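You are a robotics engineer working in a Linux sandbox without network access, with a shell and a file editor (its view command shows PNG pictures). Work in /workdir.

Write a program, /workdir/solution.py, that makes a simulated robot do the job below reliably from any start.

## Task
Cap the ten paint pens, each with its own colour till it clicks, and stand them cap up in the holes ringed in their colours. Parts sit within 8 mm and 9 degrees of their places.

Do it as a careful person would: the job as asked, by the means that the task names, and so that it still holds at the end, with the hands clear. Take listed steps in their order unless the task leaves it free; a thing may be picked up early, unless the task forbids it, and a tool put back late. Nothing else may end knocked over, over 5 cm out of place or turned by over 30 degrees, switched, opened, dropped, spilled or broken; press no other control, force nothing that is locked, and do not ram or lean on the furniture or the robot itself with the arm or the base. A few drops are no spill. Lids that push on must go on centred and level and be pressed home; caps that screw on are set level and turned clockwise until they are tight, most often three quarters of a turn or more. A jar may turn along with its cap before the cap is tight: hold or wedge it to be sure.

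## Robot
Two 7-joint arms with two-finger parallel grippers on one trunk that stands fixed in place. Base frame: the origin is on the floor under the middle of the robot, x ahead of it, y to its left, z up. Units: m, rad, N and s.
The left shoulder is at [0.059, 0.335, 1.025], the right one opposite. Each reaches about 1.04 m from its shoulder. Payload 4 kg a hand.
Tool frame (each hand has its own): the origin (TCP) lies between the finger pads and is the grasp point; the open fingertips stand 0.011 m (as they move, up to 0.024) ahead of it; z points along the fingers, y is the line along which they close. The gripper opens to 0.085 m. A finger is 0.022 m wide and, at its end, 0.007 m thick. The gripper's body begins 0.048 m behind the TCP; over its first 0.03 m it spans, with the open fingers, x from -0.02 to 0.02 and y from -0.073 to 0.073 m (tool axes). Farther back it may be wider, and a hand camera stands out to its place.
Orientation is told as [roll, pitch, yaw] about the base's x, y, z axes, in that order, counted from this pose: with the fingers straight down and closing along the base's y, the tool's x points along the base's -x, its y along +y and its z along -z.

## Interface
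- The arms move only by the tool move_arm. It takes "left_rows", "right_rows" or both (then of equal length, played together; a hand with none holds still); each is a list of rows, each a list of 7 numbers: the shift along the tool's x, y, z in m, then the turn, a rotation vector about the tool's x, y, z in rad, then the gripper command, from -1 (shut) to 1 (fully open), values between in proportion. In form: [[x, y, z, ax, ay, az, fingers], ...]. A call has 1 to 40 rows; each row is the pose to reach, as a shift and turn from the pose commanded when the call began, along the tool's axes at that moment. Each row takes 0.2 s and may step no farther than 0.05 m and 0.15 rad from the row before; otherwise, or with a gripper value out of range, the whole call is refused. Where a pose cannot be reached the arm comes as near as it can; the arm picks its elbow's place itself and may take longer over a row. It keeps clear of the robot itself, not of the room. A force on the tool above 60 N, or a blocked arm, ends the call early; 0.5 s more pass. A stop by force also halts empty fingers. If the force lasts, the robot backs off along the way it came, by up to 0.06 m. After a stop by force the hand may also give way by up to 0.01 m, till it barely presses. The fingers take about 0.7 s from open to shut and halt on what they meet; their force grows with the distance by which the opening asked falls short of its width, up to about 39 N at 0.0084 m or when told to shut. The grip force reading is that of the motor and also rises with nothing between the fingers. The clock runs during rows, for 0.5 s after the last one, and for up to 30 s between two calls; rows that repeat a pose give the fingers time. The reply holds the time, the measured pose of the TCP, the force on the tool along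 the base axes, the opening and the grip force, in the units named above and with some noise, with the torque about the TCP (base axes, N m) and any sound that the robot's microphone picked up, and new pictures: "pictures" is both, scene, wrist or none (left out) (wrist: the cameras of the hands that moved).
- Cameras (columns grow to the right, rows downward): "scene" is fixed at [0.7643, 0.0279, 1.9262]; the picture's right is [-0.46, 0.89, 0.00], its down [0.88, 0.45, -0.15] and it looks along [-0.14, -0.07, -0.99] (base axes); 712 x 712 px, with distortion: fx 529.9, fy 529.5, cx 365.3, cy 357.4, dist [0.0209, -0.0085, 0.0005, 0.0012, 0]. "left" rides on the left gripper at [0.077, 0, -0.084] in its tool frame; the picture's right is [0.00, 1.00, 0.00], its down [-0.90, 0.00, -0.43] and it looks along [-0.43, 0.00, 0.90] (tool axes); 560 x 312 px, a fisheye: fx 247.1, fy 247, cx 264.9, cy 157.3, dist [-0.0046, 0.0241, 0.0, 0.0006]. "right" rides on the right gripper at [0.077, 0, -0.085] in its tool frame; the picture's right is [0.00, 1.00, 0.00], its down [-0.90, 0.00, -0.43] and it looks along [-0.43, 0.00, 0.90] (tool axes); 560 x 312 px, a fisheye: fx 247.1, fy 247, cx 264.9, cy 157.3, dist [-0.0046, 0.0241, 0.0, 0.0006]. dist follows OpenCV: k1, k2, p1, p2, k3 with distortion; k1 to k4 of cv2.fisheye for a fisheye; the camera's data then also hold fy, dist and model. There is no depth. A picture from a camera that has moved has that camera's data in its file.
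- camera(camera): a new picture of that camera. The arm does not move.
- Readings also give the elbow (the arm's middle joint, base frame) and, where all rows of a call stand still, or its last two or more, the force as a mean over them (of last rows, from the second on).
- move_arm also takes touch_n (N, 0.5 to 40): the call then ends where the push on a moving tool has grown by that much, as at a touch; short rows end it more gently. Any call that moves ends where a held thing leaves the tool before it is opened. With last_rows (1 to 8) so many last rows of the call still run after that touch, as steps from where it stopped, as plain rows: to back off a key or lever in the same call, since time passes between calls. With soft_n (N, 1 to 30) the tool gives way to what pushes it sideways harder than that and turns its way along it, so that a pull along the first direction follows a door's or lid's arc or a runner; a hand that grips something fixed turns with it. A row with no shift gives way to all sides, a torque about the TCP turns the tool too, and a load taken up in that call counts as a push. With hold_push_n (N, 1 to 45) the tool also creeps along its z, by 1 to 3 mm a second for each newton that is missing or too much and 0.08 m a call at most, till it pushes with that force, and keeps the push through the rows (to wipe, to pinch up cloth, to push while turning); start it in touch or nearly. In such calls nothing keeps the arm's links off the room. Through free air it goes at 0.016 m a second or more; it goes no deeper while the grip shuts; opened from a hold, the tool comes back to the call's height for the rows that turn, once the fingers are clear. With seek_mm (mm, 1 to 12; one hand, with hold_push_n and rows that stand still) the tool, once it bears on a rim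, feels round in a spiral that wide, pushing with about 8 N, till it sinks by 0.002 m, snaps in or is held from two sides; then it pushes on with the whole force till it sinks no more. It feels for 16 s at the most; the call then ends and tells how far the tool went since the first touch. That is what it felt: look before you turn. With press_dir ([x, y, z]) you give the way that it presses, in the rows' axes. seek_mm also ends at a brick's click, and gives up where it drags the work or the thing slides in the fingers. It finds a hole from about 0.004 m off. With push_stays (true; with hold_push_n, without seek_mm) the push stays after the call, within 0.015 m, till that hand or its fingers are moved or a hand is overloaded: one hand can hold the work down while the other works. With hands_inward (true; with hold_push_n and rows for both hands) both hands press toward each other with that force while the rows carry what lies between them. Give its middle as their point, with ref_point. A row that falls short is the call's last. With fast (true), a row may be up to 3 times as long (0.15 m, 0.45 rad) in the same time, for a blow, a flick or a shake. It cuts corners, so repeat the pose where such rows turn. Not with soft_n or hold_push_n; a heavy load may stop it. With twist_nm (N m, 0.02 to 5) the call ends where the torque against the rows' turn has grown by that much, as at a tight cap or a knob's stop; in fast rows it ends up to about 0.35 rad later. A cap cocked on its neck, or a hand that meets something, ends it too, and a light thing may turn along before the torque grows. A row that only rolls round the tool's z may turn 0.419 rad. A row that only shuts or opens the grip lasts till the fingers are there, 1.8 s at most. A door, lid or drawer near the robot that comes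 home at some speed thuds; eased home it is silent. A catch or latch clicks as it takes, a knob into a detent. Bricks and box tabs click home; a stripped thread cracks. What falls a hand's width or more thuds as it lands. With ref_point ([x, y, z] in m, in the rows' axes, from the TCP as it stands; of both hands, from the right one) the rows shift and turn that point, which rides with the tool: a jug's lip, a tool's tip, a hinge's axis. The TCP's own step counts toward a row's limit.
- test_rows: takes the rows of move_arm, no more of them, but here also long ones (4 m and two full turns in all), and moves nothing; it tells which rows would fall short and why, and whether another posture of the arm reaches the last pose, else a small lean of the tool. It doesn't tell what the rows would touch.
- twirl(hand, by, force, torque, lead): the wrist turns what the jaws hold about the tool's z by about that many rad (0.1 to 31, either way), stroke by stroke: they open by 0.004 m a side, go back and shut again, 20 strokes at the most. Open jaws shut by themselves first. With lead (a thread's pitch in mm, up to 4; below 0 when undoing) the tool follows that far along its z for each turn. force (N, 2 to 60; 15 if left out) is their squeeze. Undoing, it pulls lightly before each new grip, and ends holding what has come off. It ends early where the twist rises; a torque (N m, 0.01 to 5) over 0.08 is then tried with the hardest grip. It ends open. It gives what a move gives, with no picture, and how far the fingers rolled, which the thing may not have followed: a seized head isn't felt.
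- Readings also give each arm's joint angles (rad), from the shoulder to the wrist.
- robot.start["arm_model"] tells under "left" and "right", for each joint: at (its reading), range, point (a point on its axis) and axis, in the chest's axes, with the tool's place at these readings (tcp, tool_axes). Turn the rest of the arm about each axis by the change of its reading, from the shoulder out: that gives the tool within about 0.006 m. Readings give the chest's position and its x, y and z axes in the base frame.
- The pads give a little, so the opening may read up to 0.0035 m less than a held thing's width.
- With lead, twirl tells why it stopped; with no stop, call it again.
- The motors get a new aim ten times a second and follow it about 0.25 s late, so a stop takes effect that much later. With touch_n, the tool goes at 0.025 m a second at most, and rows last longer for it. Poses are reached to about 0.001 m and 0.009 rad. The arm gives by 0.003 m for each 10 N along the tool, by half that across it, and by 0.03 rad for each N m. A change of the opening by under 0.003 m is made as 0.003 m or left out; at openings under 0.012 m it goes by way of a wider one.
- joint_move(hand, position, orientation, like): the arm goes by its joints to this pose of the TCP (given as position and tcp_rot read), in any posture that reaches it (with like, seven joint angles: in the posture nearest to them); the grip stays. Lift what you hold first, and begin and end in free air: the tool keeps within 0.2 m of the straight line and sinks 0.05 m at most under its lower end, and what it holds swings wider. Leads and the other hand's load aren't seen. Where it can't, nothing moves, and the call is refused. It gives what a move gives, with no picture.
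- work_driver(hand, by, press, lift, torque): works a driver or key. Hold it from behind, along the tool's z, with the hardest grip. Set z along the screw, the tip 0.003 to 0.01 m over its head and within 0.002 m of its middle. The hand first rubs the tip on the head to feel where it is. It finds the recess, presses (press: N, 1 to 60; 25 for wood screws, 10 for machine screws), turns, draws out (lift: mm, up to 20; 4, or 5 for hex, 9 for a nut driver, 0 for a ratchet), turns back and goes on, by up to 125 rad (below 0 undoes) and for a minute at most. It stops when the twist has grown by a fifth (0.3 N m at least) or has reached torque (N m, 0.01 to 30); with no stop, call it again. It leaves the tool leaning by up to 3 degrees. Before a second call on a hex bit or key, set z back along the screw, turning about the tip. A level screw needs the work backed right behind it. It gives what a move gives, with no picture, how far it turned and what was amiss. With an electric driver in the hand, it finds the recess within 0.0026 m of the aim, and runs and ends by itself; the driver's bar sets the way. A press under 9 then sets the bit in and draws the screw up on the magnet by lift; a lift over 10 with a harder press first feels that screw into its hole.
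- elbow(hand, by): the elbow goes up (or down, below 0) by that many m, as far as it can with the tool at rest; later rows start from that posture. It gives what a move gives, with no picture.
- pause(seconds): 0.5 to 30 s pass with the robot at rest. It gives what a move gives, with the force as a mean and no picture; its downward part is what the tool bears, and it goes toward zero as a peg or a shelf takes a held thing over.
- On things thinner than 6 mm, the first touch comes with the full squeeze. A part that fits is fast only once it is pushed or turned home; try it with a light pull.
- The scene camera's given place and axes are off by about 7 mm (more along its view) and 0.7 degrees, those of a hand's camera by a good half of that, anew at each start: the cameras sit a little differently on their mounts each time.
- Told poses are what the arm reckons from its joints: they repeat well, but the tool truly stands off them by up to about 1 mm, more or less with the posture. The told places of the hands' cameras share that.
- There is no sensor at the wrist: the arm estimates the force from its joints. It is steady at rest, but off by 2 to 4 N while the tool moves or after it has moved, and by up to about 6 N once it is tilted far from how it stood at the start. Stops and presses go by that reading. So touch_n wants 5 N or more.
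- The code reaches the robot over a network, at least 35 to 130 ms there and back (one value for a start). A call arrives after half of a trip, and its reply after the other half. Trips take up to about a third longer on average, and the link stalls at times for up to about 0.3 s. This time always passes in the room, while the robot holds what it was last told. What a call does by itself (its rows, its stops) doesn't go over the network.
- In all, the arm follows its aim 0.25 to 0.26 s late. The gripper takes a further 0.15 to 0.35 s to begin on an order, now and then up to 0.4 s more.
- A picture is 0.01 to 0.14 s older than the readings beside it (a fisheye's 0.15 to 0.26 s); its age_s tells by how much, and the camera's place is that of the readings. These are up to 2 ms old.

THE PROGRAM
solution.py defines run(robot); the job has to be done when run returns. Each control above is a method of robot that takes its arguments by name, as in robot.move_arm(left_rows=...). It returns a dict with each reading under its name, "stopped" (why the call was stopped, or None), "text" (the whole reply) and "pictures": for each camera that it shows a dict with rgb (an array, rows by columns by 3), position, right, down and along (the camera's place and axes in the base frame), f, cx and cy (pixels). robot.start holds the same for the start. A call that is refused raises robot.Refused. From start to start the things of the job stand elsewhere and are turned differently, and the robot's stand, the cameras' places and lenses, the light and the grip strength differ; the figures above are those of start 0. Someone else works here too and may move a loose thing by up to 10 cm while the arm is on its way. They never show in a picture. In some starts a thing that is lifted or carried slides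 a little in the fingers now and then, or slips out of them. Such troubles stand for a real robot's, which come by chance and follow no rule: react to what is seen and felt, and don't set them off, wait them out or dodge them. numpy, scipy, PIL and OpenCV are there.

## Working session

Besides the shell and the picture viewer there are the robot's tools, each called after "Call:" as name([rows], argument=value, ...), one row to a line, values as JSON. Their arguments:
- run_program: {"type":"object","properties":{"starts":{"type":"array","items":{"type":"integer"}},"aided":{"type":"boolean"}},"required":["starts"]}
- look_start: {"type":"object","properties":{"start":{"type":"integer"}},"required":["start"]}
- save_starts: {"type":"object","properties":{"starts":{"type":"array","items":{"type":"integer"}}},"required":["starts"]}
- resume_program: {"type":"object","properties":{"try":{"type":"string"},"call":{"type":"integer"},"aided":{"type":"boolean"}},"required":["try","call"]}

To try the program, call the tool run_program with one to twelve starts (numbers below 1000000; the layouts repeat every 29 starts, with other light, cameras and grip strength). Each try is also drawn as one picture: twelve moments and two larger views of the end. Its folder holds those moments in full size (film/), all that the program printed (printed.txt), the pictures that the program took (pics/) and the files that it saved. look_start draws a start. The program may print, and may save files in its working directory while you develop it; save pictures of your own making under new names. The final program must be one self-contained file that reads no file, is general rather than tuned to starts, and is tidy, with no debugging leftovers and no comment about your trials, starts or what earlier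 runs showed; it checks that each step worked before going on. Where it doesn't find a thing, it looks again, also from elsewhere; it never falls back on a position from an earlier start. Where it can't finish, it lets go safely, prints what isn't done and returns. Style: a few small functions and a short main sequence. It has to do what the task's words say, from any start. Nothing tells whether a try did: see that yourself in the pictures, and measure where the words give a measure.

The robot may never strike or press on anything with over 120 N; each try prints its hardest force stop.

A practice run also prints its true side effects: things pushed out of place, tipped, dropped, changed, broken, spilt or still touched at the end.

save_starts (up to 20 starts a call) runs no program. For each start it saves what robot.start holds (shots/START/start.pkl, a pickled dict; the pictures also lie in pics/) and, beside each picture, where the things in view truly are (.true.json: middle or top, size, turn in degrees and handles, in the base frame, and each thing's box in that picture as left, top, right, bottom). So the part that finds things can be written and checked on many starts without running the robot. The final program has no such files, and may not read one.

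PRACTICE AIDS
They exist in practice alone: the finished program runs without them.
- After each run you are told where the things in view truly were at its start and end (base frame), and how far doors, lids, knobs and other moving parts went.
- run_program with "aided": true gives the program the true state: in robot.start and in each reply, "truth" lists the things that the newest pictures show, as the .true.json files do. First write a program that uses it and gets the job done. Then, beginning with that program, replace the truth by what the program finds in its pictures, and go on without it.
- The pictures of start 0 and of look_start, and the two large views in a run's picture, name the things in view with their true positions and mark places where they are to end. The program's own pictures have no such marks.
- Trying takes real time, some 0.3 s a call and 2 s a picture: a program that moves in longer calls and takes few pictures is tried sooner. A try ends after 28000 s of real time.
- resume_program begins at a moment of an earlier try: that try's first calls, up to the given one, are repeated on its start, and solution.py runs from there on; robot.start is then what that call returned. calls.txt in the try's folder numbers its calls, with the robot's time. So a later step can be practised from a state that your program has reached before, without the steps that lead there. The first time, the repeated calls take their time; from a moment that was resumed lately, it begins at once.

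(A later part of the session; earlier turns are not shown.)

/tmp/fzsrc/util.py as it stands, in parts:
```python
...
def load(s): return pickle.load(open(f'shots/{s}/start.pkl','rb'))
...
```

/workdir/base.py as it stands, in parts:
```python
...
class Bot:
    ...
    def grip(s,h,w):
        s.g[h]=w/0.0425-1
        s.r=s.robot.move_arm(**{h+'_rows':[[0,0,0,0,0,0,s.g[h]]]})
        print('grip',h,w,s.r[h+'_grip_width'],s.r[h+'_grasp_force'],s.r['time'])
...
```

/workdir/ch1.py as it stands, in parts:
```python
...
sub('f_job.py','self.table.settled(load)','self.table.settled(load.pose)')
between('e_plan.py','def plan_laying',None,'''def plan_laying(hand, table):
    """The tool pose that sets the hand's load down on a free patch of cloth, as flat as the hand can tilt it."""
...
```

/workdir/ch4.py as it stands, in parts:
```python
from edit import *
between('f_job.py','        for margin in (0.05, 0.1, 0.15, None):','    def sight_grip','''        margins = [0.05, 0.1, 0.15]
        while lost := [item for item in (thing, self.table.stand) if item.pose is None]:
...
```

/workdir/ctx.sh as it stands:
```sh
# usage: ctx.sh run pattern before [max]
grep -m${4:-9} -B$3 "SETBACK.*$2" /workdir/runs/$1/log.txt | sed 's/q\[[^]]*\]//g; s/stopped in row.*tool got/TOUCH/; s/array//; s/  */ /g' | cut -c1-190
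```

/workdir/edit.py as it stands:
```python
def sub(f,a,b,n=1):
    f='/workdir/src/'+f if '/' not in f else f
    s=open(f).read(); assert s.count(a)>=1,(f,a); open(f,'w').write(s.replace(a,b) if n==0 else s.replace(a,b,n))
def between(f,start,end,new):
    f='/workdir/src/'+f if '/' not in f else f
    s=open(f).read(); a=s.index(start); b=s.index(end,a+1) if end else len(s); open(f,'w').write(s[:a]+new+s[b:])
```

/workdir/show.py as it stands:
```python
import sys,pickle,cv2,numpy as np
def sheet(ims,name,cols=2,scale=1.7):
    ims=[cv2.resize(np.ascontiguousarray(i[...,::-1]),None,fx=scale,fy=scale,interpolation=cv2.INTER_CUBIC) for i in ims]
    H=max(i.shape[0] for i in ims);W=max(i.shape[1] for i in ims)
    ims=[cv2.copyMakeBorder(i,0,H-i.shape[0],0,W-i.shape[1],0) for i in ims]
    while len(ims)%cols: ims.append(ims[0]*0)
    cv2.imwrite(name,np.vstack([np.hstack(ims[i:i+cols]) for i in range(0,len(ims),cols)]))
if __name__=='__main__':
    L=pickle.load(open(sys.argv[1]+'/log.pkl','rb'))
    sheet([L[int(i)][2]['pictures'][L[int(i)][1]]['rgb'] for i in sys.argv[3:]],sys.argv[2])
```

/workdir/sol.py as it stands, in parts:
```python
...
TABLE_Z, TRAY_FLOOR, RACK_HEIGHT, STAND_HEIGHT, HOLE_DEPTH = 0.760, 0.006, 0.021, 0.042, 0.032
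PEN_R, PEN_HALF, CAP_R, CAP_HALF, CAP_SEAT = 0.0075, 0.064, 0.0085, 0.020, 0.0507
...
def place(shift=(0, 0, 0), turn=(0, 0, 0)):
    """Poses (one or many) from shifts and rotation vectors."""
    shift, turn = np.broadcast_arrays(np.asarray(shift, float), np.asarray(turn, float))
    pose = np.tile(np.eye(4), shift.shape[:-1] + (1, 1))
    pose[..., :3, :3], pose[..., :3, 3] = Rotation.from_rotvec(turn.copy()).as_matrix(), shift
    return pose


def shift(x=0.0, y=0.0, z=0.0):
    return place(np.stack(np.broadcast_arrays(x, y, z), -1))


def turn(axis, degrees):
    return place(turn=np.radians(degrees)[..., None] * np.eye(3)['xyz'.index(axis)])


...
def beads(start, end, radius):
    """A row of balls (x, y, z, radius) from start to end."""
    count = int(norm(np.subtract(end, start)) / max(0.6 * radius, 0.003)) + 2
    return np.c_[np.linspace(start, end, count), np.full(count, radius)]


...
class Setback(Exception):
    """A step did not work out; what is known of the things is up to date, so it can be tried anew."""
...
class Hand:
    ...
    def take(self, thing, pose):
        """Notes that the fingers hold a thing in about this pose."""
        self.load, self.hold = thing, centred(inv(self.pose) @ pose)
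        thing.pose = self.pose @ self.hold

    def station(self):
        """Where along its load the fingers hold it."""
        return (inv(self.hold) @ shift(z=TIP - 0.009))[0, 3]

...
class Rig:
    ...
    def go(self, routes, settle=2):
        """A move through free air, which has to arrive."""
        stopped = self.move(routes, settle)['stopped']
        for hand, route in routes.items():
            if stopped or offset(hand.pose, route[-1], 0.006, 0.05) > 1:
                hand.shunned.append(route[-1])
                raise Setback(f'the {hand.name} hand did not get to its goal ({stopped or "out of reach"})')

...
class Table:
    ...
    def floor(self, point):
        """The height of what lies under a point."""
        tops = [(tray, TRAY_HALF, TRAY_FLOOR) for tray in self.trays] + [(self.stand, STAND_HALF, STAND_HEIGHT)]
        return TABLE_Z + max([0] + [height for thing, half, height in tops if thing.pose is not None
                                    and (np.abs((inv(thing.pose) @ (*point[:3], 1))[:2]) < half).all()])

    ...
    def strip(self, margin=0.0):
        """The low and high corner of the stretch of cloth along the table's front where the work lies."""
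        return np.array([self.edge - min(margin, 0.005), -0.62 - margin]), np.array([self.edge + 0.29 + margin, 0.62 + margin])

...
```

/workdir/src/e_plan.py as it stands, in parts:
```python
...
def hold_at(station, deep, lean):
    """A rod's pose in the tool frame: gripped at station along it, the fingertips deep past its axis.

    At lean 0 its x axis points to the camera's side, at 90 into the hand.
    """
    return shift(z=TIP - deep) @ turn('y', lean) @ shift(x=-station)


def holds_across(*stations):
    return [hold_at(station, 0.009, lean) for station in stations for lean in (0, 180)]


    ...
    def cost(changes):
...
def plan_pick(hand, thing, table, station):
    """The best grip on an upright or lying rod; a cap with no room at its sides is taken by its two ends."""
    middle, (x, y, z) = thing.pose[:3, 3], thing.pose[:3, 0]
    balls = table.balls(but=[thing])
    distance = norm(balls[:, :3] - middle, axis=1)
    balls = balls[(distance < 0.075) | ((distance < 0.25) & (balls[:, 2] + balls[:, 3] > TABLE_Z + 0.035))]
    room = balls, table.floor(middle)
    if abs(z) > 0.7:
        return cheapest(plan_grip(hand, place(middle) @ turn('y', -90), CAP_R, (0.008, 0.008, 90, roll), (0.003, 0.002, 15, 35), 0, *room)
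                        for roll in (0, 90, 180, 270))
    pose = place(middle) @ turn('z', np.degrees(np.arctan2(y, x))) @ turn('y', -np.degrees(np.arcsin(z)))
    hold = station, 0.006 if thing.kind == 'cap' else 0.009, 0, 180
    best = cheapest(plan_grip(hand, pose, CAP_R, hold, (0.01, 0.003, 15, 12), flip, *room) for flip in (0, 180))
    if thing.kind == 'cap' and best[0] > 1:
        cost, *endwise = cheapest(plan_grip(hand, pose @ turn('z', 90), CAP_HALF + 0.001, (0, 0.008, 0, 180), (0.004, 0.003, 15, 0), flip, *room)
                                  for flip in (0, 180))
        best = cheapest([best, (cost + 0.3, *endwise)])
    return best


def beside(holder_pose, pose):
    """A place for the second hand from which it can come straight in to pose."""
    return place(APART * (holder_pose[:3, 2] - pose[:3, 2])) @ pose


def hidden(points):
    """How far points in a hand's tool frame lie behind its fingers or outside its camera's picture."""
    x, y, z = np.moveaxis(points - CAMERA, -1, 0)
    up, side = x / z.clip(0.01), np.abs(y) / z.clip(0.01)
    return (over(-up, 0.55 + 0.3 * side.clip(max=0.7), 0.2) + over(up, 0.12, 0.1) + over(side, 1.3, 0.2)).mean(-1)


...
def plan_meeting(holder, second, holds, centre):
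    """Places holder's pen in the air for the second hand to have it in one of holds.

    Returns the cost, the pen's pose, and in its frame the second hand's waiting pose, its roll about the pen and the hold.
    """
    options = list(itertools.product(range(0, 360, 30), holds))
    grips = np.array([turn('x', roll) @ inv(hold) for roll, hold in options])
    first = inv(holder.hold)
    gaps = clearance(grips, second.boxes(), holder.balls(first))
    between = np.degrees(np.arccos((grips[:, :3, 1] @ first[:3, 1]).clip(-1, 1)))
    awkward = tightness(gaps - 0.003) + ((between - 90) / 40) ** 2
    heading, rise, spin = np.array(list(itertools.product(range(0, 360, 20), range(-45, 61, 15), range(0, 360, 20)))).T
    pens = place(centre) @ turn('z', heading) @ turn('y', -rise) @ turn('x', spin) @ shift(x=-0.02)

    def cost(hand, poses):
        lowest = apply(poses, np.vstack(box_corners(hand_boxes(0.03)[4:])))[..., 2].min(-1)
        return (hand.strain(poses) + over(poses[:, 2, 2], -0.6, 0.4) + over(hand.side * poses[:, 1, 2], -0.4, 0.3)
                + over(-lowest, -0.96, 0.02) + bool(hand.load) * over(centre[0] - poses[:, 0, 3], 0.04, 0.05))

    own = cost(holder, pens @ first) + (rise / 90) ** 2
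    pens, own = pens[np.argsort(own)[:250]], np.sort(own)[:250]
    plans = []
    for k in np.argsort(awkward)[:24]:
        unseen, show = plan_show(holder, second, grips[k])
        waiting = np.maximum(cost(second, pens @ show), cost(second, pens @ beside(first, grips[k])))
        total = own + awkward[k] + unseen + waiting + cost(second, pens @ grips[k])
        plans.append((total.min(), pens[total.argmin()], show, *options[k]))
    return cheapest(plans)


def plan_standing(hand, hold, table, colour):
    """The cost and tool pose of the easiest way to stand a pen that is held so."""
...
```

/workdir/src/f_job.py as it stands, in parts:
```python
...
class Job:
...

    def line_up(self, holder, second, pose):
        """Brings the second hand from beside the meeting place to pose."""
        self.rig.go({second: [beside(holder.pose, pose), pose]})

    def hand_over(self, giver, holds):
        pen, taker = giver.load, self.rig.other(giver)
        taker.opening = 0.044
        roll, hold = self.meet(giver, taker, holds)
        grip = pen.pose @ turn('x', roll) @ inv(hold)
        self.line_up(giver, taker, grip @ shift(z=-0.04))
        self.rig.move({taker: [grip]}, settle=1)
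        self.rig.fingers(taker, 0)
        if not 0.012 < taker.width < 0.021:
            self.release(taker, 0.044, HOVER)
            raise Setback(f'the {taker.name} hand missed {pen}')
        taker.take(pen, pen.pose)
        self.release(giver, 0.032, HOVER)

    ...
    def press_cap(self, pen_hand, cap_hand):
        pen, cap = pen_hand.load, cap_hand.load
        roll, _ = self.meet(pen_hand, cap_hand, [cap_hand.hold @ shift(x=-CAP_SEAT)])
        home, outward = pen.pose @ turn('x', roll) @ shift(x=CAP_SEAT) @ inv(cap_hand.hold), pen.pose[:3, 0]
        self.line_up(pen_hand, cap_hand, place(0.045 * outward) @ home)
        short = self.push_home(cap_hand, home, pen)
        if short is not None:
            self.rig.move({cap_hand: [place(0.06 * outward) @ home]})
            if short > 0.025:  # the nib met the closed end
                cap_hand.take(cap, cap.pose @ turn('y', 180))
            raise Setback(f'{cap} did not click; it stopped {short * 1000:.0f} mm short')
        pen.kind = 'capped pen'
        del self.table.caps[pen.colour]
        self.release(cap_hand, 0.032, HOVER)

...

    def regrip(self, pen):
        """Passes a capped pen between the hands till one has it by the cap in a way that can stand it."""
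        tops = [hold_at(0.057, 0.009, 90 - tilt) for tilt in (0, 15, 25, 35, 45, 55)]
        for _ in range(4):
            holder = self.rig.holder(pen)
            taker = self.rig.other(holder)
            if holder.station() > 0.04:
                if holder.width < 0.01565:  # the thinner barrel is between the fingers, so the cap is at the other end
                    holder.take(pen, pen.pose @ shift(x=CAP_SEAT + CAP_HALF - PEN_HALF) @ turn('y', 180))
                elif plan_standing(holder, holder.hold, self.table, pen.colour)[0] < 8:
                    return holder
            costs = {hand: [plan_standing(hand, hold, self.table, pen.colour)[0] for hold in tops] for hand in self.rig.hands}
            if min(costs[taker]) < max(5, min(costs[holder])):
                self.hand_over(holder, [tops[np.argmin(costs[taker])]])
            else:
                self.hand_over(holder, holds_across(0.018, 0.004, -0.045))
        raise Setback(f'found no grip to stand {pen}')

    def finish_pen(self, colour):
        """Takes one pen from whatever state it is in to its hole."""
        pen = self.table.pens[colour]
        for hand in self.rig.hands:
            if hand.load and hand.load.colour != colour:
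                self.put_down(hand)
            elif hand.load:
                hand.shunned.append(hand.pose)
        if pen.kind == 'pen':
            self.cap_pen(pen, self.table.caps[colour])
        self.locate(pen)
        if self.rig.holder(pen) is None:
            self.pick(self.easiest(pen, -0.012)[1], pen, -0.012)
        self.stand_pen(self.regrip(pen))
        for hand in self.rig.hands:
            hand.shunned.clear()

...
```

```bash
cd /workdir && sed 's/array//; s/  */ /g; s/q\[[^]]*\]//g; s/stopped in row.*tool got/TOUCH/' runs/017_start64/log.txt | grep -A60 -m1 "INJECT reversed" | cut -c1-175; echo; bash ctx.sh 017_start58 "does not show" 12 1
```

```text
 903 262.6 c143 p39 INJECT reversed pen
 903 262.6 c143 p39 SETBACK laid
 903 262.6 c143 p39 FINISH_PEN teal
 903 262.6 c143 p39 GRASP left capped pen 
 908 264.7 c145 p39 mv 6 l* p[631.8 467.8 855.4] w36.4 F[-0.5 -1.1 0.8]  r* p[ 612.2 -420.5 1000.8] w31.5 F[-1.8 -0.9 -0.8] 
 910 264.7 c146 p40 recheck teal capped pen [622.9 469.4 768.5 160.1 0. ] match 0.70 err [ 6.9 -2.6 0.5] moved 2.9
 910 264.7 c146 p40 grip left teal capped pen cost 0.2 [-12.1 16.6 180. ] tilt 0 open 26.5
 912 266.5 c147 p40 mv 4 l* p[634.2 465.4 807. ] w26.2 F[-1.1 -1. -0.2] 
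 914 267.9 c148 p40 mv 1 {'touch_n': 8} l* p[633.8 465. 784.8] w26.2 F[-0.7 -0.3 2.5]  r p[ 612.2 -420.5 1000.7] w31.5 F[-1.5 -1.1 -0.7] 
 916 269.1 c149 p40 mv 1 l* p[634.8 465.5 784.8] w15.0 F[0.4 0.4 2.2] 
 919 270.5 c150 p40 mv 4 l* p[634.8 465.6 865. ] w15.0 F[ 0.8 -0.1 0.9] 
 919 270.5 c150 p40 HAND_OVER left 
 933 275.5 c152 p40 mv 19 l* p[ 644.2 33.7 1009. ] w14.7 F[-1.4 -1.2 0. ]  r* p[ 591.9 -133.8 1053.2] w44.4 F[-1.3 0.7 1.1] 
 938 275.5 c154 p42 hold left capped pen [ -12.5 16.3 -179.9] -> [ -11.1 10.4 -173.2] match 0.49 true (([-19.1, 16.3, 0.3]), 135, 52)
 938 275.5 c154 p42 meet cost 0.3 roll 270 [-14.8 70.1 75. ] pen [ 641.5 18.7 1009.5 -100.3 38.3]
 944 278.2 c155 p42 mv 6 r* p[ 612.1 -63.9 1078.1] w44.4 F[-0.4 1.1 0.5] 
 947 279.2 c156 p42 mv 2 r* p[ 627.4 -35.9 1053.3] w44.4 F[-2.1 0. -0.3] 
 952 281.1 c157 p42 mv 1 r* p[ 626.9 -36.6 1052.6] w16.1 F[-2.4 -3.3 -1. ] 
 955 282.4 c158 p42 mv 1 l* p[ 644.1 33.7 1008.8] w31.5 F[-0.4 -0.4 0.6] 
 959 283.6 c159 p42 mv 3 l* p[ 653.1 83.1 1058.5] w31.5 F[0.1 2.2 0.3] 
 959 283.6 c159 p42 HAND_OVER right 
 974 289.2 c161 p42 mv 22 l* p[ 642.4 185.3 1054.2] w44.4 F[ 1.1 -1.3 0.9]  r* p[ 627.9 -84.6 1022.8] w15.0 F[-0.5 0.6 0.2] 
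 982 289.2 c163 p44 hold right capped pen [ -12.6 64.3 -104.8] -> [ -27.4 41.9 -125.3] match 0.32 true (([-12.3, 62. , 0.3]), 90, 74)
 982 289.2 c163 p44 meet cost 2.7 roll 120 [-32.7 61.7 55. ] pen [ 646.1 -39.6 1034.9 66.5 15.5]
 995 296.1 c164 p44 mv 8 l* p[ 672.6 46.9 1090.9] w44.4 F[ 1. -1.6 -0.2] 
 998 297.3 c165 p44 mv 2 l* p[ 669.6 20.2 1060.9] w44.4 F[-1.2 -0.3 0.3] 
 1003 299.1 c166 p44 mv 1 l* p[ 669.7 20.4 1061. ] w0.0 F[-1.3 -0.5 0.2] 
 1005 300.5 c167 p44 mv 1 l* p[ 669.7 20.4 1061. ] w43.7 F[-1.2 -0.6 0.2] 
 1009 301.8 c168 p44 mv 3 l* p[ 676.1 67.7 1113.7] w43.7 F[-1.8 0.4 -0.2] 
 1009 301.8 c168 p44 SETBACK the left hand missed the teal capped pen
 1009 301.8 c168 p44 FINISH_PEN teal
 1009 301.8 c168 p44 HAND_OVER right 
 1018 305.8 c170 p44 mv 16 l* p[ 603.8 163.9 1050.1] w43.7 F[-0.7 -0.6 -0.1]  r* p[ 674. -61.7 1021.7] w15.0 F[ 0.5 -0.4 -1.7] 
 1025 305.8 c172 p46 hold right capped pen [ -27.4 41.9 -125.3] -> [ -25.2 43.1 -124.5] match 0.45 true (([-12.2, 62.3, -0.4]), 106, 91)
 1025 305.8 c172 p46 meet cost 1.5 roll 240 [-32.7 61.7 55. ] pen [ 651.7 -17.2 1018.4 119.3 -0.6]
 1030 308.5 c173 p46 mv 6 l* p[ 610.9 77. 1047.5] w43.7 F[-1.4 -1.2 -0.5] 
 1033 309.5 c174 p46 mv 2 l* p[ 620.9 45.2 1025.1] w43.7 F[-0.3 0.8 0.2] 
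 1036 311.4 c175 p46 mv 1 l* p[ 620.8 45.3 1025.1] w0.0 F[-0.6 0.7 0. ] 
 1038 313.0 c176 p46 mv 1 l* p[ 620.8 45.3 1025.1] w43.7 F[-0.7 0.8 0. ] 
 1042 314.1 c177 p46 mv 3 l* p[ 604.9 102.8 1062.7] w43.7 F[-0.8 -1.2 -1.1] 
 1042 314.1 c177 p46 SETBACK the left hand missed the teal capped pen
 1042 314.1 c177 p46 FINISH_PEN teal
 1042 314.1 c177 p46 HAND_OVER right 
 1049 318.1 c179 p46 mv 16 l* p[ 617.9 167.1 1051.4] w43.7 F[-0.3 -1.8 1.3]  r* p[ 630.1 -69.2 1022.9] w15.0 F[-0.2 0.6 0.7] 
 1064 318.1 c181 p48 hold right capped pen [ -25.2 43.1 -124.5] -> [ -26. 42.3 -127.5] match 0.36 true (([-11.9, 62.6, 0.1]), 105, 88)
 1064 318.1 c181 p48 meet cost 2.4 roll 120 [-32.7 61.7 55. ] pen [ 637.1 -20.1 1020.8 78. 2.1]
 1072 324.2 c182 p48 mv 6 l* p[ 647.1 80.4 1054. ] w43.7 F[-0.2 -1.5 -2.1] 
 1073 325.1 c183 p48 mv 2 l* p[ 648.5 47.9 1031.1] w43.7 F[ 0.1 -1.2 -0.8] 
 1076 326.7 c184 p48 mv 1 l* p[ 648.5 48.1 1031.3] w0.0 F[ 0.1 -1.1 -0.7] 
 1078 328.1 c185 p48 mv 1 l* p[ 648.5 48.1 1031.3] w44.1 F[ 0.1 -1.2 -0.6] 
 1080 329.3 c186 p48 mv 3 l* p[ 646.4 105.5 1071.4] w44.1 F[ 1.1 0.3 -0.2] 
 1080 329.3 c186 p48 SETBACK the left hand missed the teal capped pen
 1080 329.3 c186 p48 PUT_DOWN right
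 1080 329.3 c186 p48 HAND_OVER right 
 1092 334.9 c188 p48 mv 24 l* p[ 620.7 95.4 1057.5] w44.1 F[-1.6 -0.6 -1.7]  r* p[ 673.9 -35.2 1069.9] w15.0 F[ 0.1 -1.5 -1.5] 
 1101 334.9 c190 p50 hold right capped pen [ -26. 42.3 -127.5] -> [ -12.2 62.8 -105. ] match 0.56 true (([-12.1, 62.6, 0.2]), 134, 134)
 1101 334.9 c190 p50 meet cost 0.3 roll 90 [-12. 15. 180.] pen [ 663.8 10.2 1026. 107.9 -44.4]
 1107 339.2 c191 p50 mv 8 l* p[ 643. 34.9 1073. ] w44.1 F[-1.6 -0.1 -1.2] 
 1108 340.1 c192 p50 mv 2 l* p[ 660.6 10. 1044.6] w44.1 F[-1. -0.3 0.1] 
 1112 342.0 c193 p50 mv 1 l* p[ 660.3 10. 1044.6] w14.7 F[-1.9 -1.9 -0.3] 
 1113 343.2 c194 p50 mv 1 r* p[ 674.2 -35.2 1069.7] w31.8 F[ 0.2 -2.1 -1.2] 

 2912 1165.0 c642 p162 mv 4 l* p[705.5 515.3 865.8] w15.2 F[ 2. 1.4 -0.4] 
 2912 1165.0 c642 p162 HAND_OVER left 
 2922 1170.4 c644 p162 mv 21 l* p[ 713.6 31.8 1009.9] w15.2 F[ 1.2 2.4 -1.7] r* p[ 703.6 -138.4 1047.7] w44.5 F[ 0.7 -3. 0.2] 
 2926 1170.4 c646 p164 hold left capped pen [-11.2 16.8 176.4] -> [-12.4 14.7 178.7] match 0.51 true (([-19. , 18. , -0.2]), 135, 47)
 2926 1170.4 c646 p164 meet cost 0.6 roll 270 [-24.1 66.7 65. ] pen [ 717. 13.1 1007. -80. 42.6]
 2932 1173.6 c647 p164 mv 6 r* p[ 707.1 -68. 1078.8] w44.5 F[-0.7 -1.2 0.4] 
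 2934 1174.7 c648 p164 mv 2 r* p[ 720. -39.1 1055. ] w44.5 F[ 0.5 -1.2 0. ] 
 2939 1176.6 c649 p164 mv 1 r* p[ 720.2 -40.5 1054.6] w15.2 F[-0.2 -2.4 -0.2] 
 2941 1177.8 c650 p164 mv 1 l* p[ 713.7 32.1 1009.3] w31.5 F[ 0.8 1.1 -1.2] 
 2944 1179.0 c651 p164 mv 3 l* p[ 705.3 78.1 1062.3] w31.5 F[-0.1 4.1 -0.5] 
 2944 1179.0 c651 p164 HAND_OVER right 
 2952 1183.0 c653 p164 mv 13 l* p[ 697.3 165.4 1062.8] w44.8 F[-0.3 3.1 -1.6] r* p[ 728.7 -84.6 1024.5] w15.2 F[-0.4 -3.1 1.9] 
 2961 1183.0 c655 p166 SETBACK the brown capped pen does not show in the right hand
```

```bash
cd /workdir && sed 's/array//; s/  */ /g; s/stopped in row.*tool got/TOUCH/' runs/017_start65/log.txt | awk '$2>=587 && $2<=660' | grep -v " find " | cut -c1-215 | head -50; grep -B3 "did not get" runs/017_start59/log.txt | sed 's/  */ /g' | cut -c1-200;  sed 's/array//; s/  */ /g; s/q\[[^]]*\]//g; s/stopped in row.*tool got/TOUCH/' runs/017_start61/log.txt | grep -E "(find|recheck|grip [a-z]*|INJECT|SETBACK the) (yellow|blue) cap" | cut -c1-160
```

```text
 1736 587.5 c345 p89 mv 18 l* p[ 647.4 4.1 1041.3] w15.0 F[-2.4 -1. -1. ] q[-0.1 1.3 -1.2 1.2 -0.2] r* p[ 642.7 -143.4 1032.5] w16.7 F[-0.1 1. 1.1] q[-0.7 1.2 -0.4 1.2 -0.2]
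 1741 587.5 c347 p91 hold left pen [11.6 15.5 -1.1] -> [11.3 17.1 0. ] match 0.52 true (([11.5, 15.3, 0.2]), 120, 119)
 1741 587.5 c347 p91 hold right cap [ 4. 20.9 -34.4] -> [ 4.3 21.5 -26.9] match 0.76 true (([ 3.8, 20.6, -0.4]), 116, 116)
 1741 587.5 c347 p91 meet cost 1.3 roll 120 [-37.9 -7.7 -34.4] pen [ 657.9 -7.6 1028.1 21.2 -29.4]
 1746 590.7 c348 p91 mv 8 r* p[ 741.2 -121.5 1007.1] w16.7 F[-2.7 -0.4 1.1] q[-0.6 0.1 -0.4 1.8 -0.4]
 1746 590.7 c348 p91 SETBACK the right hand did not get to its goal (out of reach)
 1746 590.7 c348 p91 FINISH_PEN red
 1746 590.7 c348 p91 PRESS_CAP left right
 1755 595.8 c350 p91 mv 21 l* p[ 688. 5.9 1051.5] w15.0 F[-2.7 -1.8 -1.8] q[ 0.1 1.4 -1.3 1. -1.9] r* p[ 715.9 -126.7 1036.5] w16.7 F[ 1. -1. -0.3] q[-0.4 1. -0.8 1.3 -2.2]
 1760 595.8 c352 p93 hold left pen [11.3 17.1 0. ] -> [10.3 15.4 -0.5] match 0.45 true (([11.3, 15.9, -0.1]), 136, 135)
 1760 595.8 c352 p93 hold right cap [ 4.3 21.5 -26.9] -> [ 4.1 19.5 -38.3] match 0.68 true (([ 3.9, 21.6, 0. ]), 135, 136)
 1760 595.8 c352 p93 meet cost 3.0 roll 240 [-40.9 -1.4 -26.9] pen [ 685.6 -3.8 1035.9 160.4 -45.4]
 1764 599.3 c353 p93 mv 7 r* p[626.3 3.9 980.1] w16.7 F[-1.7 -0.5 0.2] q[-0.4 1.2 -0.8 1.1 -2.3]
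 1769 602.1 c354 p93 mv 2 {'touch_n': 9} TOUCH l p[ 692.2 9.3 1054.7] w15.3 F[-0.6 -1.7 1.7] q[ 0.1 1.4 -1.3 1. -1.9] r* p[ 654.9 -7.3 1010.8] w16.7 F[-0.4 -0.5 0.8] q[-0.4 1.1 -0.7 1.2 -2.3]
 1774 604.3 c355 p93 mv 8 r* p[ 655.4 -7.3 1011.4] w16.7 F[-2.7 -2.4 -0.6] q[-0.4 1.1 -0.8 1.2 -2.3]
 1777 605.6 c356 p93 mv 1 {'touch_n': 9} TOUCH l p[ 694.7 9.8 1059.1] w15.0 F[-1.1 -0.4 0.4] q[ 0.1 1.4 -1.3 1. -1.9] r* p[ 658.2 -7.1 1014.9] w16.7 F[-2.1 0.8 -2.1] q[-0.4 1. -0.7 1.2 -2.4]
 1781 608.2 c357 p93 mv 10 r* p[ 658.9 -7.4 1015.5] w16.7 F[-1.6 -0.3 0. ] q[-0.4 1. -0.8 1.2 -2.4]
 1784 609.5 c358 p93 mv 1 {'touch_n': 9} TOUCH l p[ 697.5 10. 1063. ] w15.0 F[-0.6 -1.2 -0.5] q[ 0.1 1.4 -1.3 1. -1.9] r* p[ 661.6 -8.1 1018.9] w16.7 F[-3.7 -0.1 -0.2] q[-0.4 1. -0.7 1.2 -2.4]
 1791 612.5 c359 p93 mv 12 r* p[ 663.3 -10.8 1019.3] w16.7 F[ 2.4 -2.1 -2.4] q[-0.4 1. -0.8 1.2 -2.4]
 1791 612.5 c359 p93 pushed -0.00840919870972899 end -10.4
 1794 613.5 c360 p93 mv 2 r* p[616.3 8.8 970.1] w16.7 F[-0.6 -1.8 1.3] q[-0.4 1.3 -0.8 1.1 -2.2]
 1794 613.5 c360 p93 SETBACK the red cap did not click; it stopped -8 mm short
 1794 613.5 c360 p93 FINISH_PEN red
 1794 613.5 c360 p93 PRESS_CAP left right
 1795 613.5 c361 p93 ROUTE 5 crowding 6.4
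 1805 619.1 c362 p93 mv 24 l* p[ 650.9 13.3 1042. ] w15.0 F[-0.9 -1. 1.4] q[-0.2 0.7 -1. 1.6 -0.3] r* p[ 590. -116.4 1030.3] w16.7 F[-1.2 -1. 0.8] q[-0.8 1.8 -0.6 0.6 -0.3]
 1811 619.1 c364 p95 hold left pen [10.3 15.4 -0.5] -> [10.4 16.4 -1.7] match 0.49 true (([10.3, 16.4, 0.4]), 122, 121)
 1811 619.1 c364 p95 hold right cap [ 4.1 19.5 -38.3] -> [ 4.3 20.8 -37.9] match 0.59 true (([ 3.4, 20.5, -0.5]), 114, 120)
 1811 619.1 c364 p95 meet cost 5.9 roll 120 [-35.7 -11.9 -38.3] pen [ 655.9 -0.9 1029.7 -1.3 -30.7]
 1818 622.8 c365 p95 mv 8 r* p[727.6 -14.1 994.6] w16.7 F[-2.4 -2.1 2.5] q[-0.6 1.2 -0.4 0.6 -0.6]
 1822 625.6 c366 p95 mv 2 {'touch_n': 9} TOUCH l p[ 648.4 13.6 1043.2] w15.0 F[-1. -1.8 0.5] q[-0.2 0.7 -1. 1.6 -0.3] r* p[ 691.2 -17.3 1017.3] w16.7 F[0.8 0.3 1.1] q[-0.6 1.4 -0.4 0.6 -0.6]
 1826 627.8 c367 p95 mv 8 r* p[ 690.5 -17.6 1017.6] w16.7 F[ 1.1 -0.3 1.1] q[-0.6 1.4 -0.4 0.6 -0.6]
 1829 629.0 c368 p95 mv 1 {'touch_n': 9} TOUCH l p[ 645.6 12.7 1045.3] w15.0 F[-2.7 -0.9 -1.7] q[-0.2 0.8 -1. 1.6 -0.3] r* p[ 687.9 -18.7 1019.7] w16.7 F[-0.7 -3.3 0.9] q[-0.6 1.4 -0.4 0.6 -0.6]
 1832 631.6 c369 p95 mv 10 r* p[ 687.1 -18.6 1020.5] w16.7 F[ 0.5 -1.9 2.2] q[-0.6 1.4 -0.4 0.6 -0.6]
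 1834 632.7 c370 p95 mv 1 {'touch_n': 9} TOUCH l p[ 643.7 11.8 1047.4] w15.0 F[-3.9 -0.6 1. ] q[-0.2 0.7 -1. 1.6 -0.3] r* p[ 685.3 -19.9 1022. ] w16.7 F[ 0.5 -2.4 0.5] q[-0.6 1.4 -0.4 0.6 -0.6]
 1839 635.7 c371 p95 mv 12 r* p[ 683.9 -20.6 1022.2] w16.7 F[-0.2 -1.9 1.7] q[-0.6 1.4 -0.5 0.6 -0.6]
 1839 635.7 c371 p95 pushed -0.004971723916986462 end -6.1
 1842 636.8 c372 p95 mv 2 r* p[739.6 -12.8 988.3] w16.7 F[-2.2 0.4 1.7] q[-0.5 1.2 -0.4 0.6 -0.6]
 1842 636.8 c372 p95 SETBACK the red cap did not click; it stopped -5 mm short
 1842 636.8 c372 p95 PUT_DOWN left
 1843 636.8 c373 p95 ROUTE 5 crowding 1.2
 1843 636.8 c373 p95 INJECT red cap near [ 714.1 -208.5 1050. ] edge 493.00000000000017
 1854 642.8 c374 p95 mv 26 thud l* p[636.3 477.1 865.2] w15.0 F[-0.1 0.1 0. ] q[ 0.1 1.2 -0.1 1.1 0.7] r* p[ 665.2 -421.4 900.2] w0.0 F[ 0.6 -0.1 -0.5] q[-0.3 1.4 0.2 0.8 0. ]
 1854 642.8 c374 p95 SETBACK the red cap slipped from the right hand
 1854 642.8 c374 p95 PUT_DOWN left
 1858 645.1 c376 p95 mv 8 l* p[636.3 478.1 865. ] w15.0 F[ 0.1 -1.1 -0.3] q[ 0.1 1.2 -0.1 1.1 0.7] r* p[ 662.9 -419.8 1000.4] w0.0 F[ 0. -0.2 -2.5] q[-0.3 1.3 0.2 1.1 0. ]
 1859 646.5 c377 p95 mv 4 l* p[637.1 477. 814.4] w15.0 F[-0.1 0.5 0.7] q[ 0.1 1.3 -0.1 1. 0.7]
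 1862 648.3 c378 p95 mv 1 {'touch_n': 7} l* p[637. 477.2 784.9] w15.0 F[ 0.5 -1.1 2.5] q[ 0.1 1.3 -0.1 0.9 0.7] r p[ 662.9 -419.7 1000.3] w0.0 F[-0.1 -0.2 -2.4] q[-0.3 1.3 0.2 1.1 0. ]
 1863 649.5 c379 p95 mv 1 l* p[637.1 477.7 784.5] w27.5 F[ 0.7 -0.6 1.5] q[ 0.1 1.3 -0.1 0.9 0.7]
 1865 650.7 c380 p95 mv 3 l* p[635. 478.6 853.7] w27.2 F[ 0.1 -0.3 0.1] q[ 0.1 1.2 -0.2 1.1 0.7]
 2068 811.4 c502 p130 hold right pen [11.7 15.6 -0.9] -> [11.4 14.2 -0.9] match 0.62 true (array([13.5, 16.3, 0.3]), 90, 90)
 2068 811.4 c502 p130 meet cost 0.1 roll 270 [-62.6 18.1 -0.6] pen [ 619.9 -0.1 1021.8 -0.1 0.1]
 2076 815.1 c503 p130 mv 8 l* p[ 732.3 117.3 1024.4] w16.4 F[-1. -2. 0.] q[-0.1 0. -0.8 1.9 -0.2]
 2076 815.1 c503 p130 SETBACK the left hand did not get to its goal (out of reach)
 299 37.8 c28 p12 find yellow cap [562.8 387.6 774.5 44.8 -0. ] match 0.98 err [ 1.8 -0.4 0.5]
 308 37.8 c28 p12 find blue cap [673.7 317.3 768.5 93.2 0. ] match 0.99 err None
 389 86.7 c40 p14 recheck blue cap [674. 317.8 768.5 91.9 0. ] match 0.98 err None moved 0.5
 389 86.7 c40 p14 grip left blue cap cost 0.0 [ 0. 18.1 -175.1] tilt 5 open 24.4
 401 93.5 c45 p14 SETBACK the blue cap was missed
 489 104.3 c57 p20 find yellow cap [562.7 387.5 774.5 45.3 0. ] match 0.98 err [ 1.7 -0.5 0.5]
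 495 104.3 c57 p20 find blue cap [713.2 396.3 768.5 92.8 -0. ] match 0.99 err None
 557 139.7 c60 p21 recheck blue cap [713.4 398.2 768.5 93.2 -0. ] match 0.99 err None moved 1.9
 557 139.7 c60 p21 grip left blue cap cost 0.1 [-0.1 18.3 3.1] tilt 4 open 26.5
 1337 470.2 c276 p76 recheck yellow cap [562.9 388.3 774.5 45.7 0. ] match 0.99 err [1.9 0.3 0.5] moved 0.8
 1337 470.2 c276 p76 grip left yellow cap cost 0.1 [ 4. 18.6 -0.3] tilt 5 open 21.2
 1351 476.1 c282 p77 INJECT yellow cap near [ 596. 109.8 1054.5] edge 442.0000000000001
 1366 483.4 c283 p77 SETBACK the yellow cap slipped from the left hand
 1440 496.5 c295 p83 find yellow cap [750.8 116.8 770.5 -50.5 -5.6] match 0.95 err [ 1.8 -2.2 -0.5]
 1502 528.9 c298 p84 recheck yellow cap [750. 118.8 770.7 -49.8 -5.6] match 0.95 err [ 1. -0.2 -0.3] moved 2.2
 1502 528.9 c298 p84 grip left yellow cap cost 0.1 [ 0.3 18.2 -16.1] tilt 11 open 26.5
 1512 533.2 c301 p84 SETBACK the yellow cap was missed
 1602 544.6 c313 p90 find yellow cap [751.9 115.9 768.5 130. -0. ] match 0.93 err [ 2.9 -3.1 -2.5]
 1646 578.2 c316 p91 recheck yellow cap [750.2 118.9 768.5 130. -0. ] match 0.95 err [ 1.2 -0.1 -2.5] moved 3.5
 1646 578.2 c316 p91 grip left yellow cap cost 0.7 [-0. 16.7 -0. ] tilt 16 open 46.5
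 1655 582.7 c319 p91 SETBACK the yellow cap was missed
 1708 594.4 c331 p97 find yellow cap [737.7 140.8 797.5 120.8 36.4] match 0.79 err [-11.3 24.8 26.5]
 1771 638.1 c343 p100 recheck yellow cap [740. 122.2 785.7 142.1 36. ] match 0.72 err [-9. 6.2 14.7] moved 22.2
 1771 638.1 c343 p100 grip right yellow cap cost 0.4 [ 0.2 17.8 45.9] tilt 26 open 26.5
 1782 646.1 c348 p100 SETBACK the yellow cap was missed
 2507 972.3 c569 p153 find yellow cap [743.5 108.3 768.5 126.3 -0. ] match 0.95 err [ 2.5 -1.7 -2.5]
 2578 1016.7 c590 p157 recheck yellow cap [741.6 110.6 768.5 125.7 0. ] match 0.99 err [ 0.6 0.6 -2.5] moved 3.0
 2578 1016.7 c590 p157 grip left yellow cap cost 0.2 [ 0.3 19.1 168.1] tilt 12 open 26.5
```

```bash
cd /workdir && sed 's/array//; s/  */ /g; s/q\[[^]]*\]//g; s/stopped in row.*tool got/TOUCH/' runs/017_start61/log.txt | awk '($2>=86 && $2<=94) || ($2>=528 && $2<=534) || ($2>=578 && $2<=583) || ($2>=1016 && $2<=1024)' | grep -v " find " | cut -c1-190; OMP_NUM_THREADS=1 python3 rv.py 017_start61 84 91 14 21
```

```text
 387 86.7 c39 p13 mv 16 l* p[673.7 311.1 855.9] w36.4 F[-2. 2.8 -2.1]  r* p[ 611.8 -420.4 899.7] w14.9 F[-3.1 0.9 2.4] 
 389 86.7 c40 p14 recheck blue cap [674. 317.8 768.5 91.9 0. ] match 0.98 err None moved 0.5
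 389 86.7 c40 p14 grip left blue cap cost 0.0 [ 0. 18.1 -175.1] tilt 5 open 24.4
 393 88.5 c41 p14 mv 4 l* p[674.2 314.5 808.6] w24.4 F[-0.4 -0.2 -2. ] 
 396 89.9 c42 p14 mv 1 {'touch_n': 8} l* p[674.1 316.2 786.5] w24.4 F[ 0.8 2.4 -0.5]  r p[ 611.8 -420.4 899.6] w14.9 F[-2.8 0.8 2.3] 
 398 91.3 c43 p14 mv 1 l* p[674.2 315.8 786.6] w0.0 F[ 1. 1.9 -0.4] 
 399 92.5 c44 p14 mv 1 l* p[674.2 315.8 786.6] w26.8 F[ 1. 2.2 -0.3] 
 401 93.5 c45 p14 mv 2 l* p[674.1 309.9 856.5] w26.8 F[-1.2 -0.1 0.2] 
 401 93.5 c45 p14 lose blue cap [674. 317.8 768.5 91.9 0. ] match 0.98 err None
 401 93.5 c45 p14 SETBACK the blue cap was missed
 401 93.5 c45 p14 FINISH_PEN blue
 401 93.5 c45 p14 SURVEY
 1500 528.9 c297 p83 mv 13 l* p[735.7 127. 856.3] w36.0 F[-1.1 0.1 -0.9]  r* p[ 612.2 -419.9 899.9] w15.1 F[-2.2 -2.1 2.5] 
 1502 528.9 c298 p84 recheck yellow cap [750. 118.8 770.7 -49.8 -5.6] match 0.95 err [ 1. -0.2 -0.3] moved 2.2
 1502 528.9 c298 p84 grip left yellow cap cost 0.1 [ 0.3 18.2 -16.1] tilt 11 open 26.5
 1505 530.8 c299 p84 mv 4 l* p[742.8 123.2 810.1] w26.8 F[ 0.4 1.2 -0.2] 
 1509 532.2 c300 p84 mv 1 {'touch_n': 8} TOUCH l* p[744.4 121.3 802.1] w26.8 F[-0.6 1.3 0.6]  r p[ 612.2 -419.7 899.9] w15.1 F[-2.3 -1.4 3. ] 
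 1512 533.2 c301 p84 mv 2 l* p[733.2 128.8 870.7] w26.8 F[ 0.3 0. -0.3] 
 1512 533.2 c301 p84 lose yellow cap [750. 118.8 770.7 -49.8 -5.6] match 0.95 err [ 1. -0.2 -0.3]
 1512 533.2 c301 p84 SETBACK the yellow cap was missed
 1512 533.2 c301 p84 FINISH_PEN yellow
 1512 533.2 c301 p84 SURVEY
 1645 578.2 c315 p90 mv 12 l* p[735.1 101.2 852.3] w36.0 F[-0.9 0.2 0.3]  r* p[ 611.6 -420.5 900.7] w15.1 F[-2.8 -0.8 2.3] 
 1646 578.2 c316 p91 recheck yellow cap [750.2 118.9 768.5 130. -0. ] match 0.95 err [ 1.2 -0.1 -2.5] moved 3.5
 1646 578.2 c316 p91 grip left yellow cap cost 0.7 [-0. 16.7 -0. ] tilt 16 open 46.5
 1648 580.1 c317 p91 mv 4 l* p[741.8 111.9 805.9] w46.8 F[-0.9 -0.8 -0.6] 
 1653 581.6 c318 p91 mv 1 {'touch_n': 8} TOUCH l* p[745.2 111.1 799.5] w47.3 F[-1. 2.3 1.1]  r p[ 611.6 -420.6 900.8] w15.1 F[-2.3 -0.7 2.4] 
 1655 582.7 c319 p91 mv 2 l* p[730.2 98.4 866.2] w46.8 F[ 0.5 -0.2 -0.3] 
 1655 582.7 c319 p91 lose yellow cap [750.2 118.9 768.5 130. -0. ] match 0.95 err [ 1.2 -0.1 -2.5]
 1655 582.7 c319 p91 SETBACK the yellow cap was missed
 1655 582.7 c319 p91 FINISH_PEN yellow
 1655 582.7 c319 p91 SURVEY
 2576 1016.7 c589 p156 mv 15 l* p[731.8 123.3 855. ] w36.4 F[-1.8 0.3 -0.6]  r* p[ 611.6 -420.5 900.9] w15.1 F[-3.3 -2.4 1.2] 
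 2578 1016.7 c590 p157 recheck yellow cap [741.6 110.6 768.5 125.7 0. ] match 0.99 err [ 0.6 0.6 -2.5] moved 3.0
 2578 1016.7 c590 p157 grip left yellow cap cost 0.2 [ 0.3 19.1 168.1] tilt 12 open 26.5
 2581 1018.5 c591 p157 mv 4 l* p[735.7 118.1 808.4] w26.4 F[-1.5 -1.1 0.3] 
 2584 1020.0 c592 p157 mv 1 {'touch_n': 8} l* p[740.2 114.1 789.4] w26.4 F[-2.9 -0.1 3.4]  r p[ 611.5 -420.6 901. ] w14.9 F[-3.7 -3.5 2.7] 
 2586 1021.4 c593 p157 mv 1 l* p[739.6 112.6 789.7] w16.8 F[-3.5 -0.7 4.7] 
 2589 1022.8 c594 p157 mv 4 l* p[732.6 123.6 866.4] w16.8 F[-0.9 1. -1.6] 
 2591 1022.8 c595 p158 mouth [ -1.7 21.3 -12.1]
 2591 1022.8 c595 p158 PRESS_CAP right left
```

View /workdir/v/a.png

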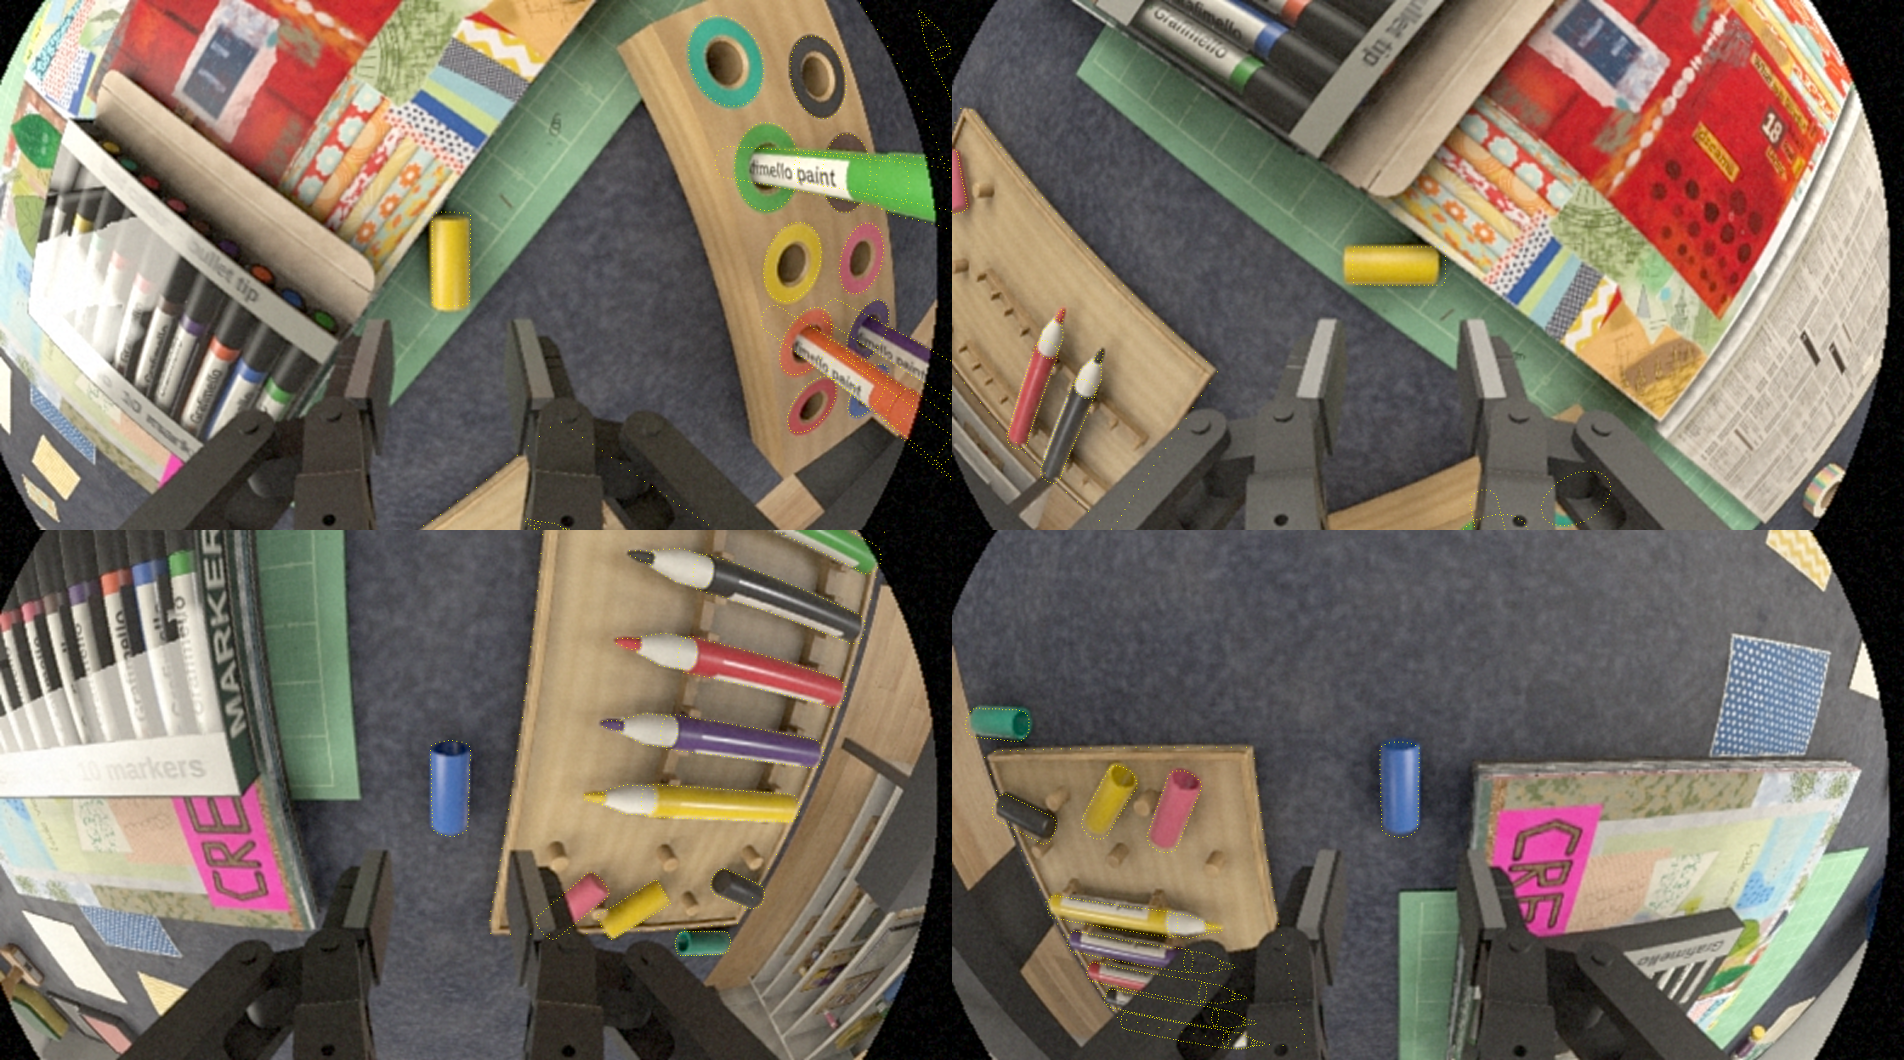

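```bash
cd /workdir && cat > ch5.py <<'E'
from edit import *
sub('e_plan.py','''def hidden(points):''','''def lead_in(hand, grip, pen=np.eye(4)):
    """Where a hand begins its straight way to a grip at the pen: a cap comes along the pen, empty fingers from behind."""
    return place(0.045 * pen[:3, 0]) @ grip if hand.load else grip @ shift(z=-0.04)


def hidden(points):''')
sub('e_plan.py','''        waiting = np.maximum(cost(second, pens @ show), cost(second, pens @ beside(first, grips[k])))
''','''        start = lead_in(second, grips[k])
        waiting = np.max([cost(second, pens @ pose) for pose in (show, beside(first, start), start)], 0)
''')
between('f_job.py','    def line_up','    def hand_over','''    def line_up(self, holder, second, grip):
        """Brings the second hand from beside the meeting place to where it can go straight to its grip."""
        start = lead_in(second, grip, holder.load.pose)
        self.rig.go({second: [beside(holder.pose, start), start]})

''')
sub('f_job.py',"self.line_up(giver, taker, grip @ shift(z=-0.04))","self.line_up(giver, taker, grip)")
sub('f_job.py',"self.line_up(pen_hand, cap_hand, place(0.045 * outward) @ home)","self.line_up(pen_hand, cap_hand, home)")
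between('f_job.py','    def regrip','    def finish_pen','''    def regrip(self, pen):
        """Passes a capped pen between the hands till one has it by the cap in a way that can stand it."""
        tops = [hold_at(0.057, 0.009, 90 - tilt) for tilt in (0, 15, 25, 35, 45, 55)]
        for _ in range(5):
            holder = self.rig.holder(pen)
            by_cap = holder.station() > 0.04
            if by_cap and holder.width < 0.01565:  # the thinner barrel is between the fingers, so the cap is at the other end
                holder.take(pen, pen.pose @ shift(x=CAP_SEAT + CAP_HALF - PEN_HALF) @ turn('y', 180))
            elif by_cap and plan_standing(holder, holder.hold, self.table, pen.colour)[0] < 8:
                return holder
            own, other = ([plan_standing(hand, hold, self.table, pen.colour)[0] for hold in tops]
                          for hand in (holder, self.rig.other(holder)))
            if not by_cap and min(other) < max(5, min(own)):
                self.hand_over(holder, [tops[np.argmin(other)]])
            else:
                self.hand_over(holder, holds_across(0.018, 0.004, -0.045))
        raise Setback(f'found no grip to stand {pen}')

''')
sub('e_plan.py','''    room = balls, table.floor(middle)
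''','''    if thing.kind == 'cap' and middle[0] > table.strip()[1][0]:  # it may have rolled up against the clutter there
        ledge = np.array([thing.balls()[:, 0].max() + CAP_R + 0.009, middle[1], TABLE_Z + 0.009])
        balls = np.vstack([balls, beads(ledge - (0, 0.06, 0), ledge + (0, 0.06, 0), 0.009)])
    room = balls, table.floor(middle)
''')
E
python3 ch5.py; bash mk.sh; cut -c1-110 /tmp/fz115.out | tail -22; grep -E "FUZZ|MOCK" /tmp/fz115/log.txt | grep -i "yellow" | cut -c1-120; pkill -f xargs; pkill -f fuzz.py; (time OMP_NUM_THREADS=1 python3 mock.py 1); grep -E "SETBACK|MOCK range|Error" log.txt | head; grep "meet cost" log.txt | awk '{printf "%s ", $7}'
```

```text
Setback: the right hand missed the brown capped pen
Setback: the brown capped pen slipped from the left hand
Setback: the blue cap is not where it was
Setback: the blue capped pen slipped from the left hand
Setback: the black cap is not where it was
Setback: the orange pen was missed
Setback: the orange pen was missed
Setback: the orange pen was missed
Setback: the left hand did not get to its goal (force)
Setback: the yellow capped pen slipped from the left hand
Setback: a move was refused: fuzz
Setback: the yellow capped pen is not where it was
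Setback: the yellow capped pen is not to be seen
Setback: the orange cap did not click; it stopped -22 mm short
Setback: the orange cap did not click; it stopped -22 mm short
Setback: the orange cap did not click; it stopped -22 mm short
Setback: the orange cap did not click; it stopped -22 mm short
Setback: the yellow capped pen is not to be seen
Setback: the yellow capped pen is not to be seen
Setback: the left hand did not get to its goal (force)
Setback: the yellow capped pen is not to be seen
Not done: yellow
  327  293.0 c527 p153 MOCK rest yellow capped pen [ 623.6 -438.2  800. ]
  327  293.0 c527 p153 FUZZ drop the yellow capped pen
  367  318.0 c574 p166 MOCK stood yellow
All ten pens are capped and stand in their holes.
0.1 0.4 0.1 0.2 1.8 0.2 0.1 0.2 1.7 0.3 0.1 0.4 0.8 0.3 0.4 1.9 0.4 1.8 0.3 0.1 0.1 
real	1m59.654s
user	1m58.215s
sys	0m1.253s
```

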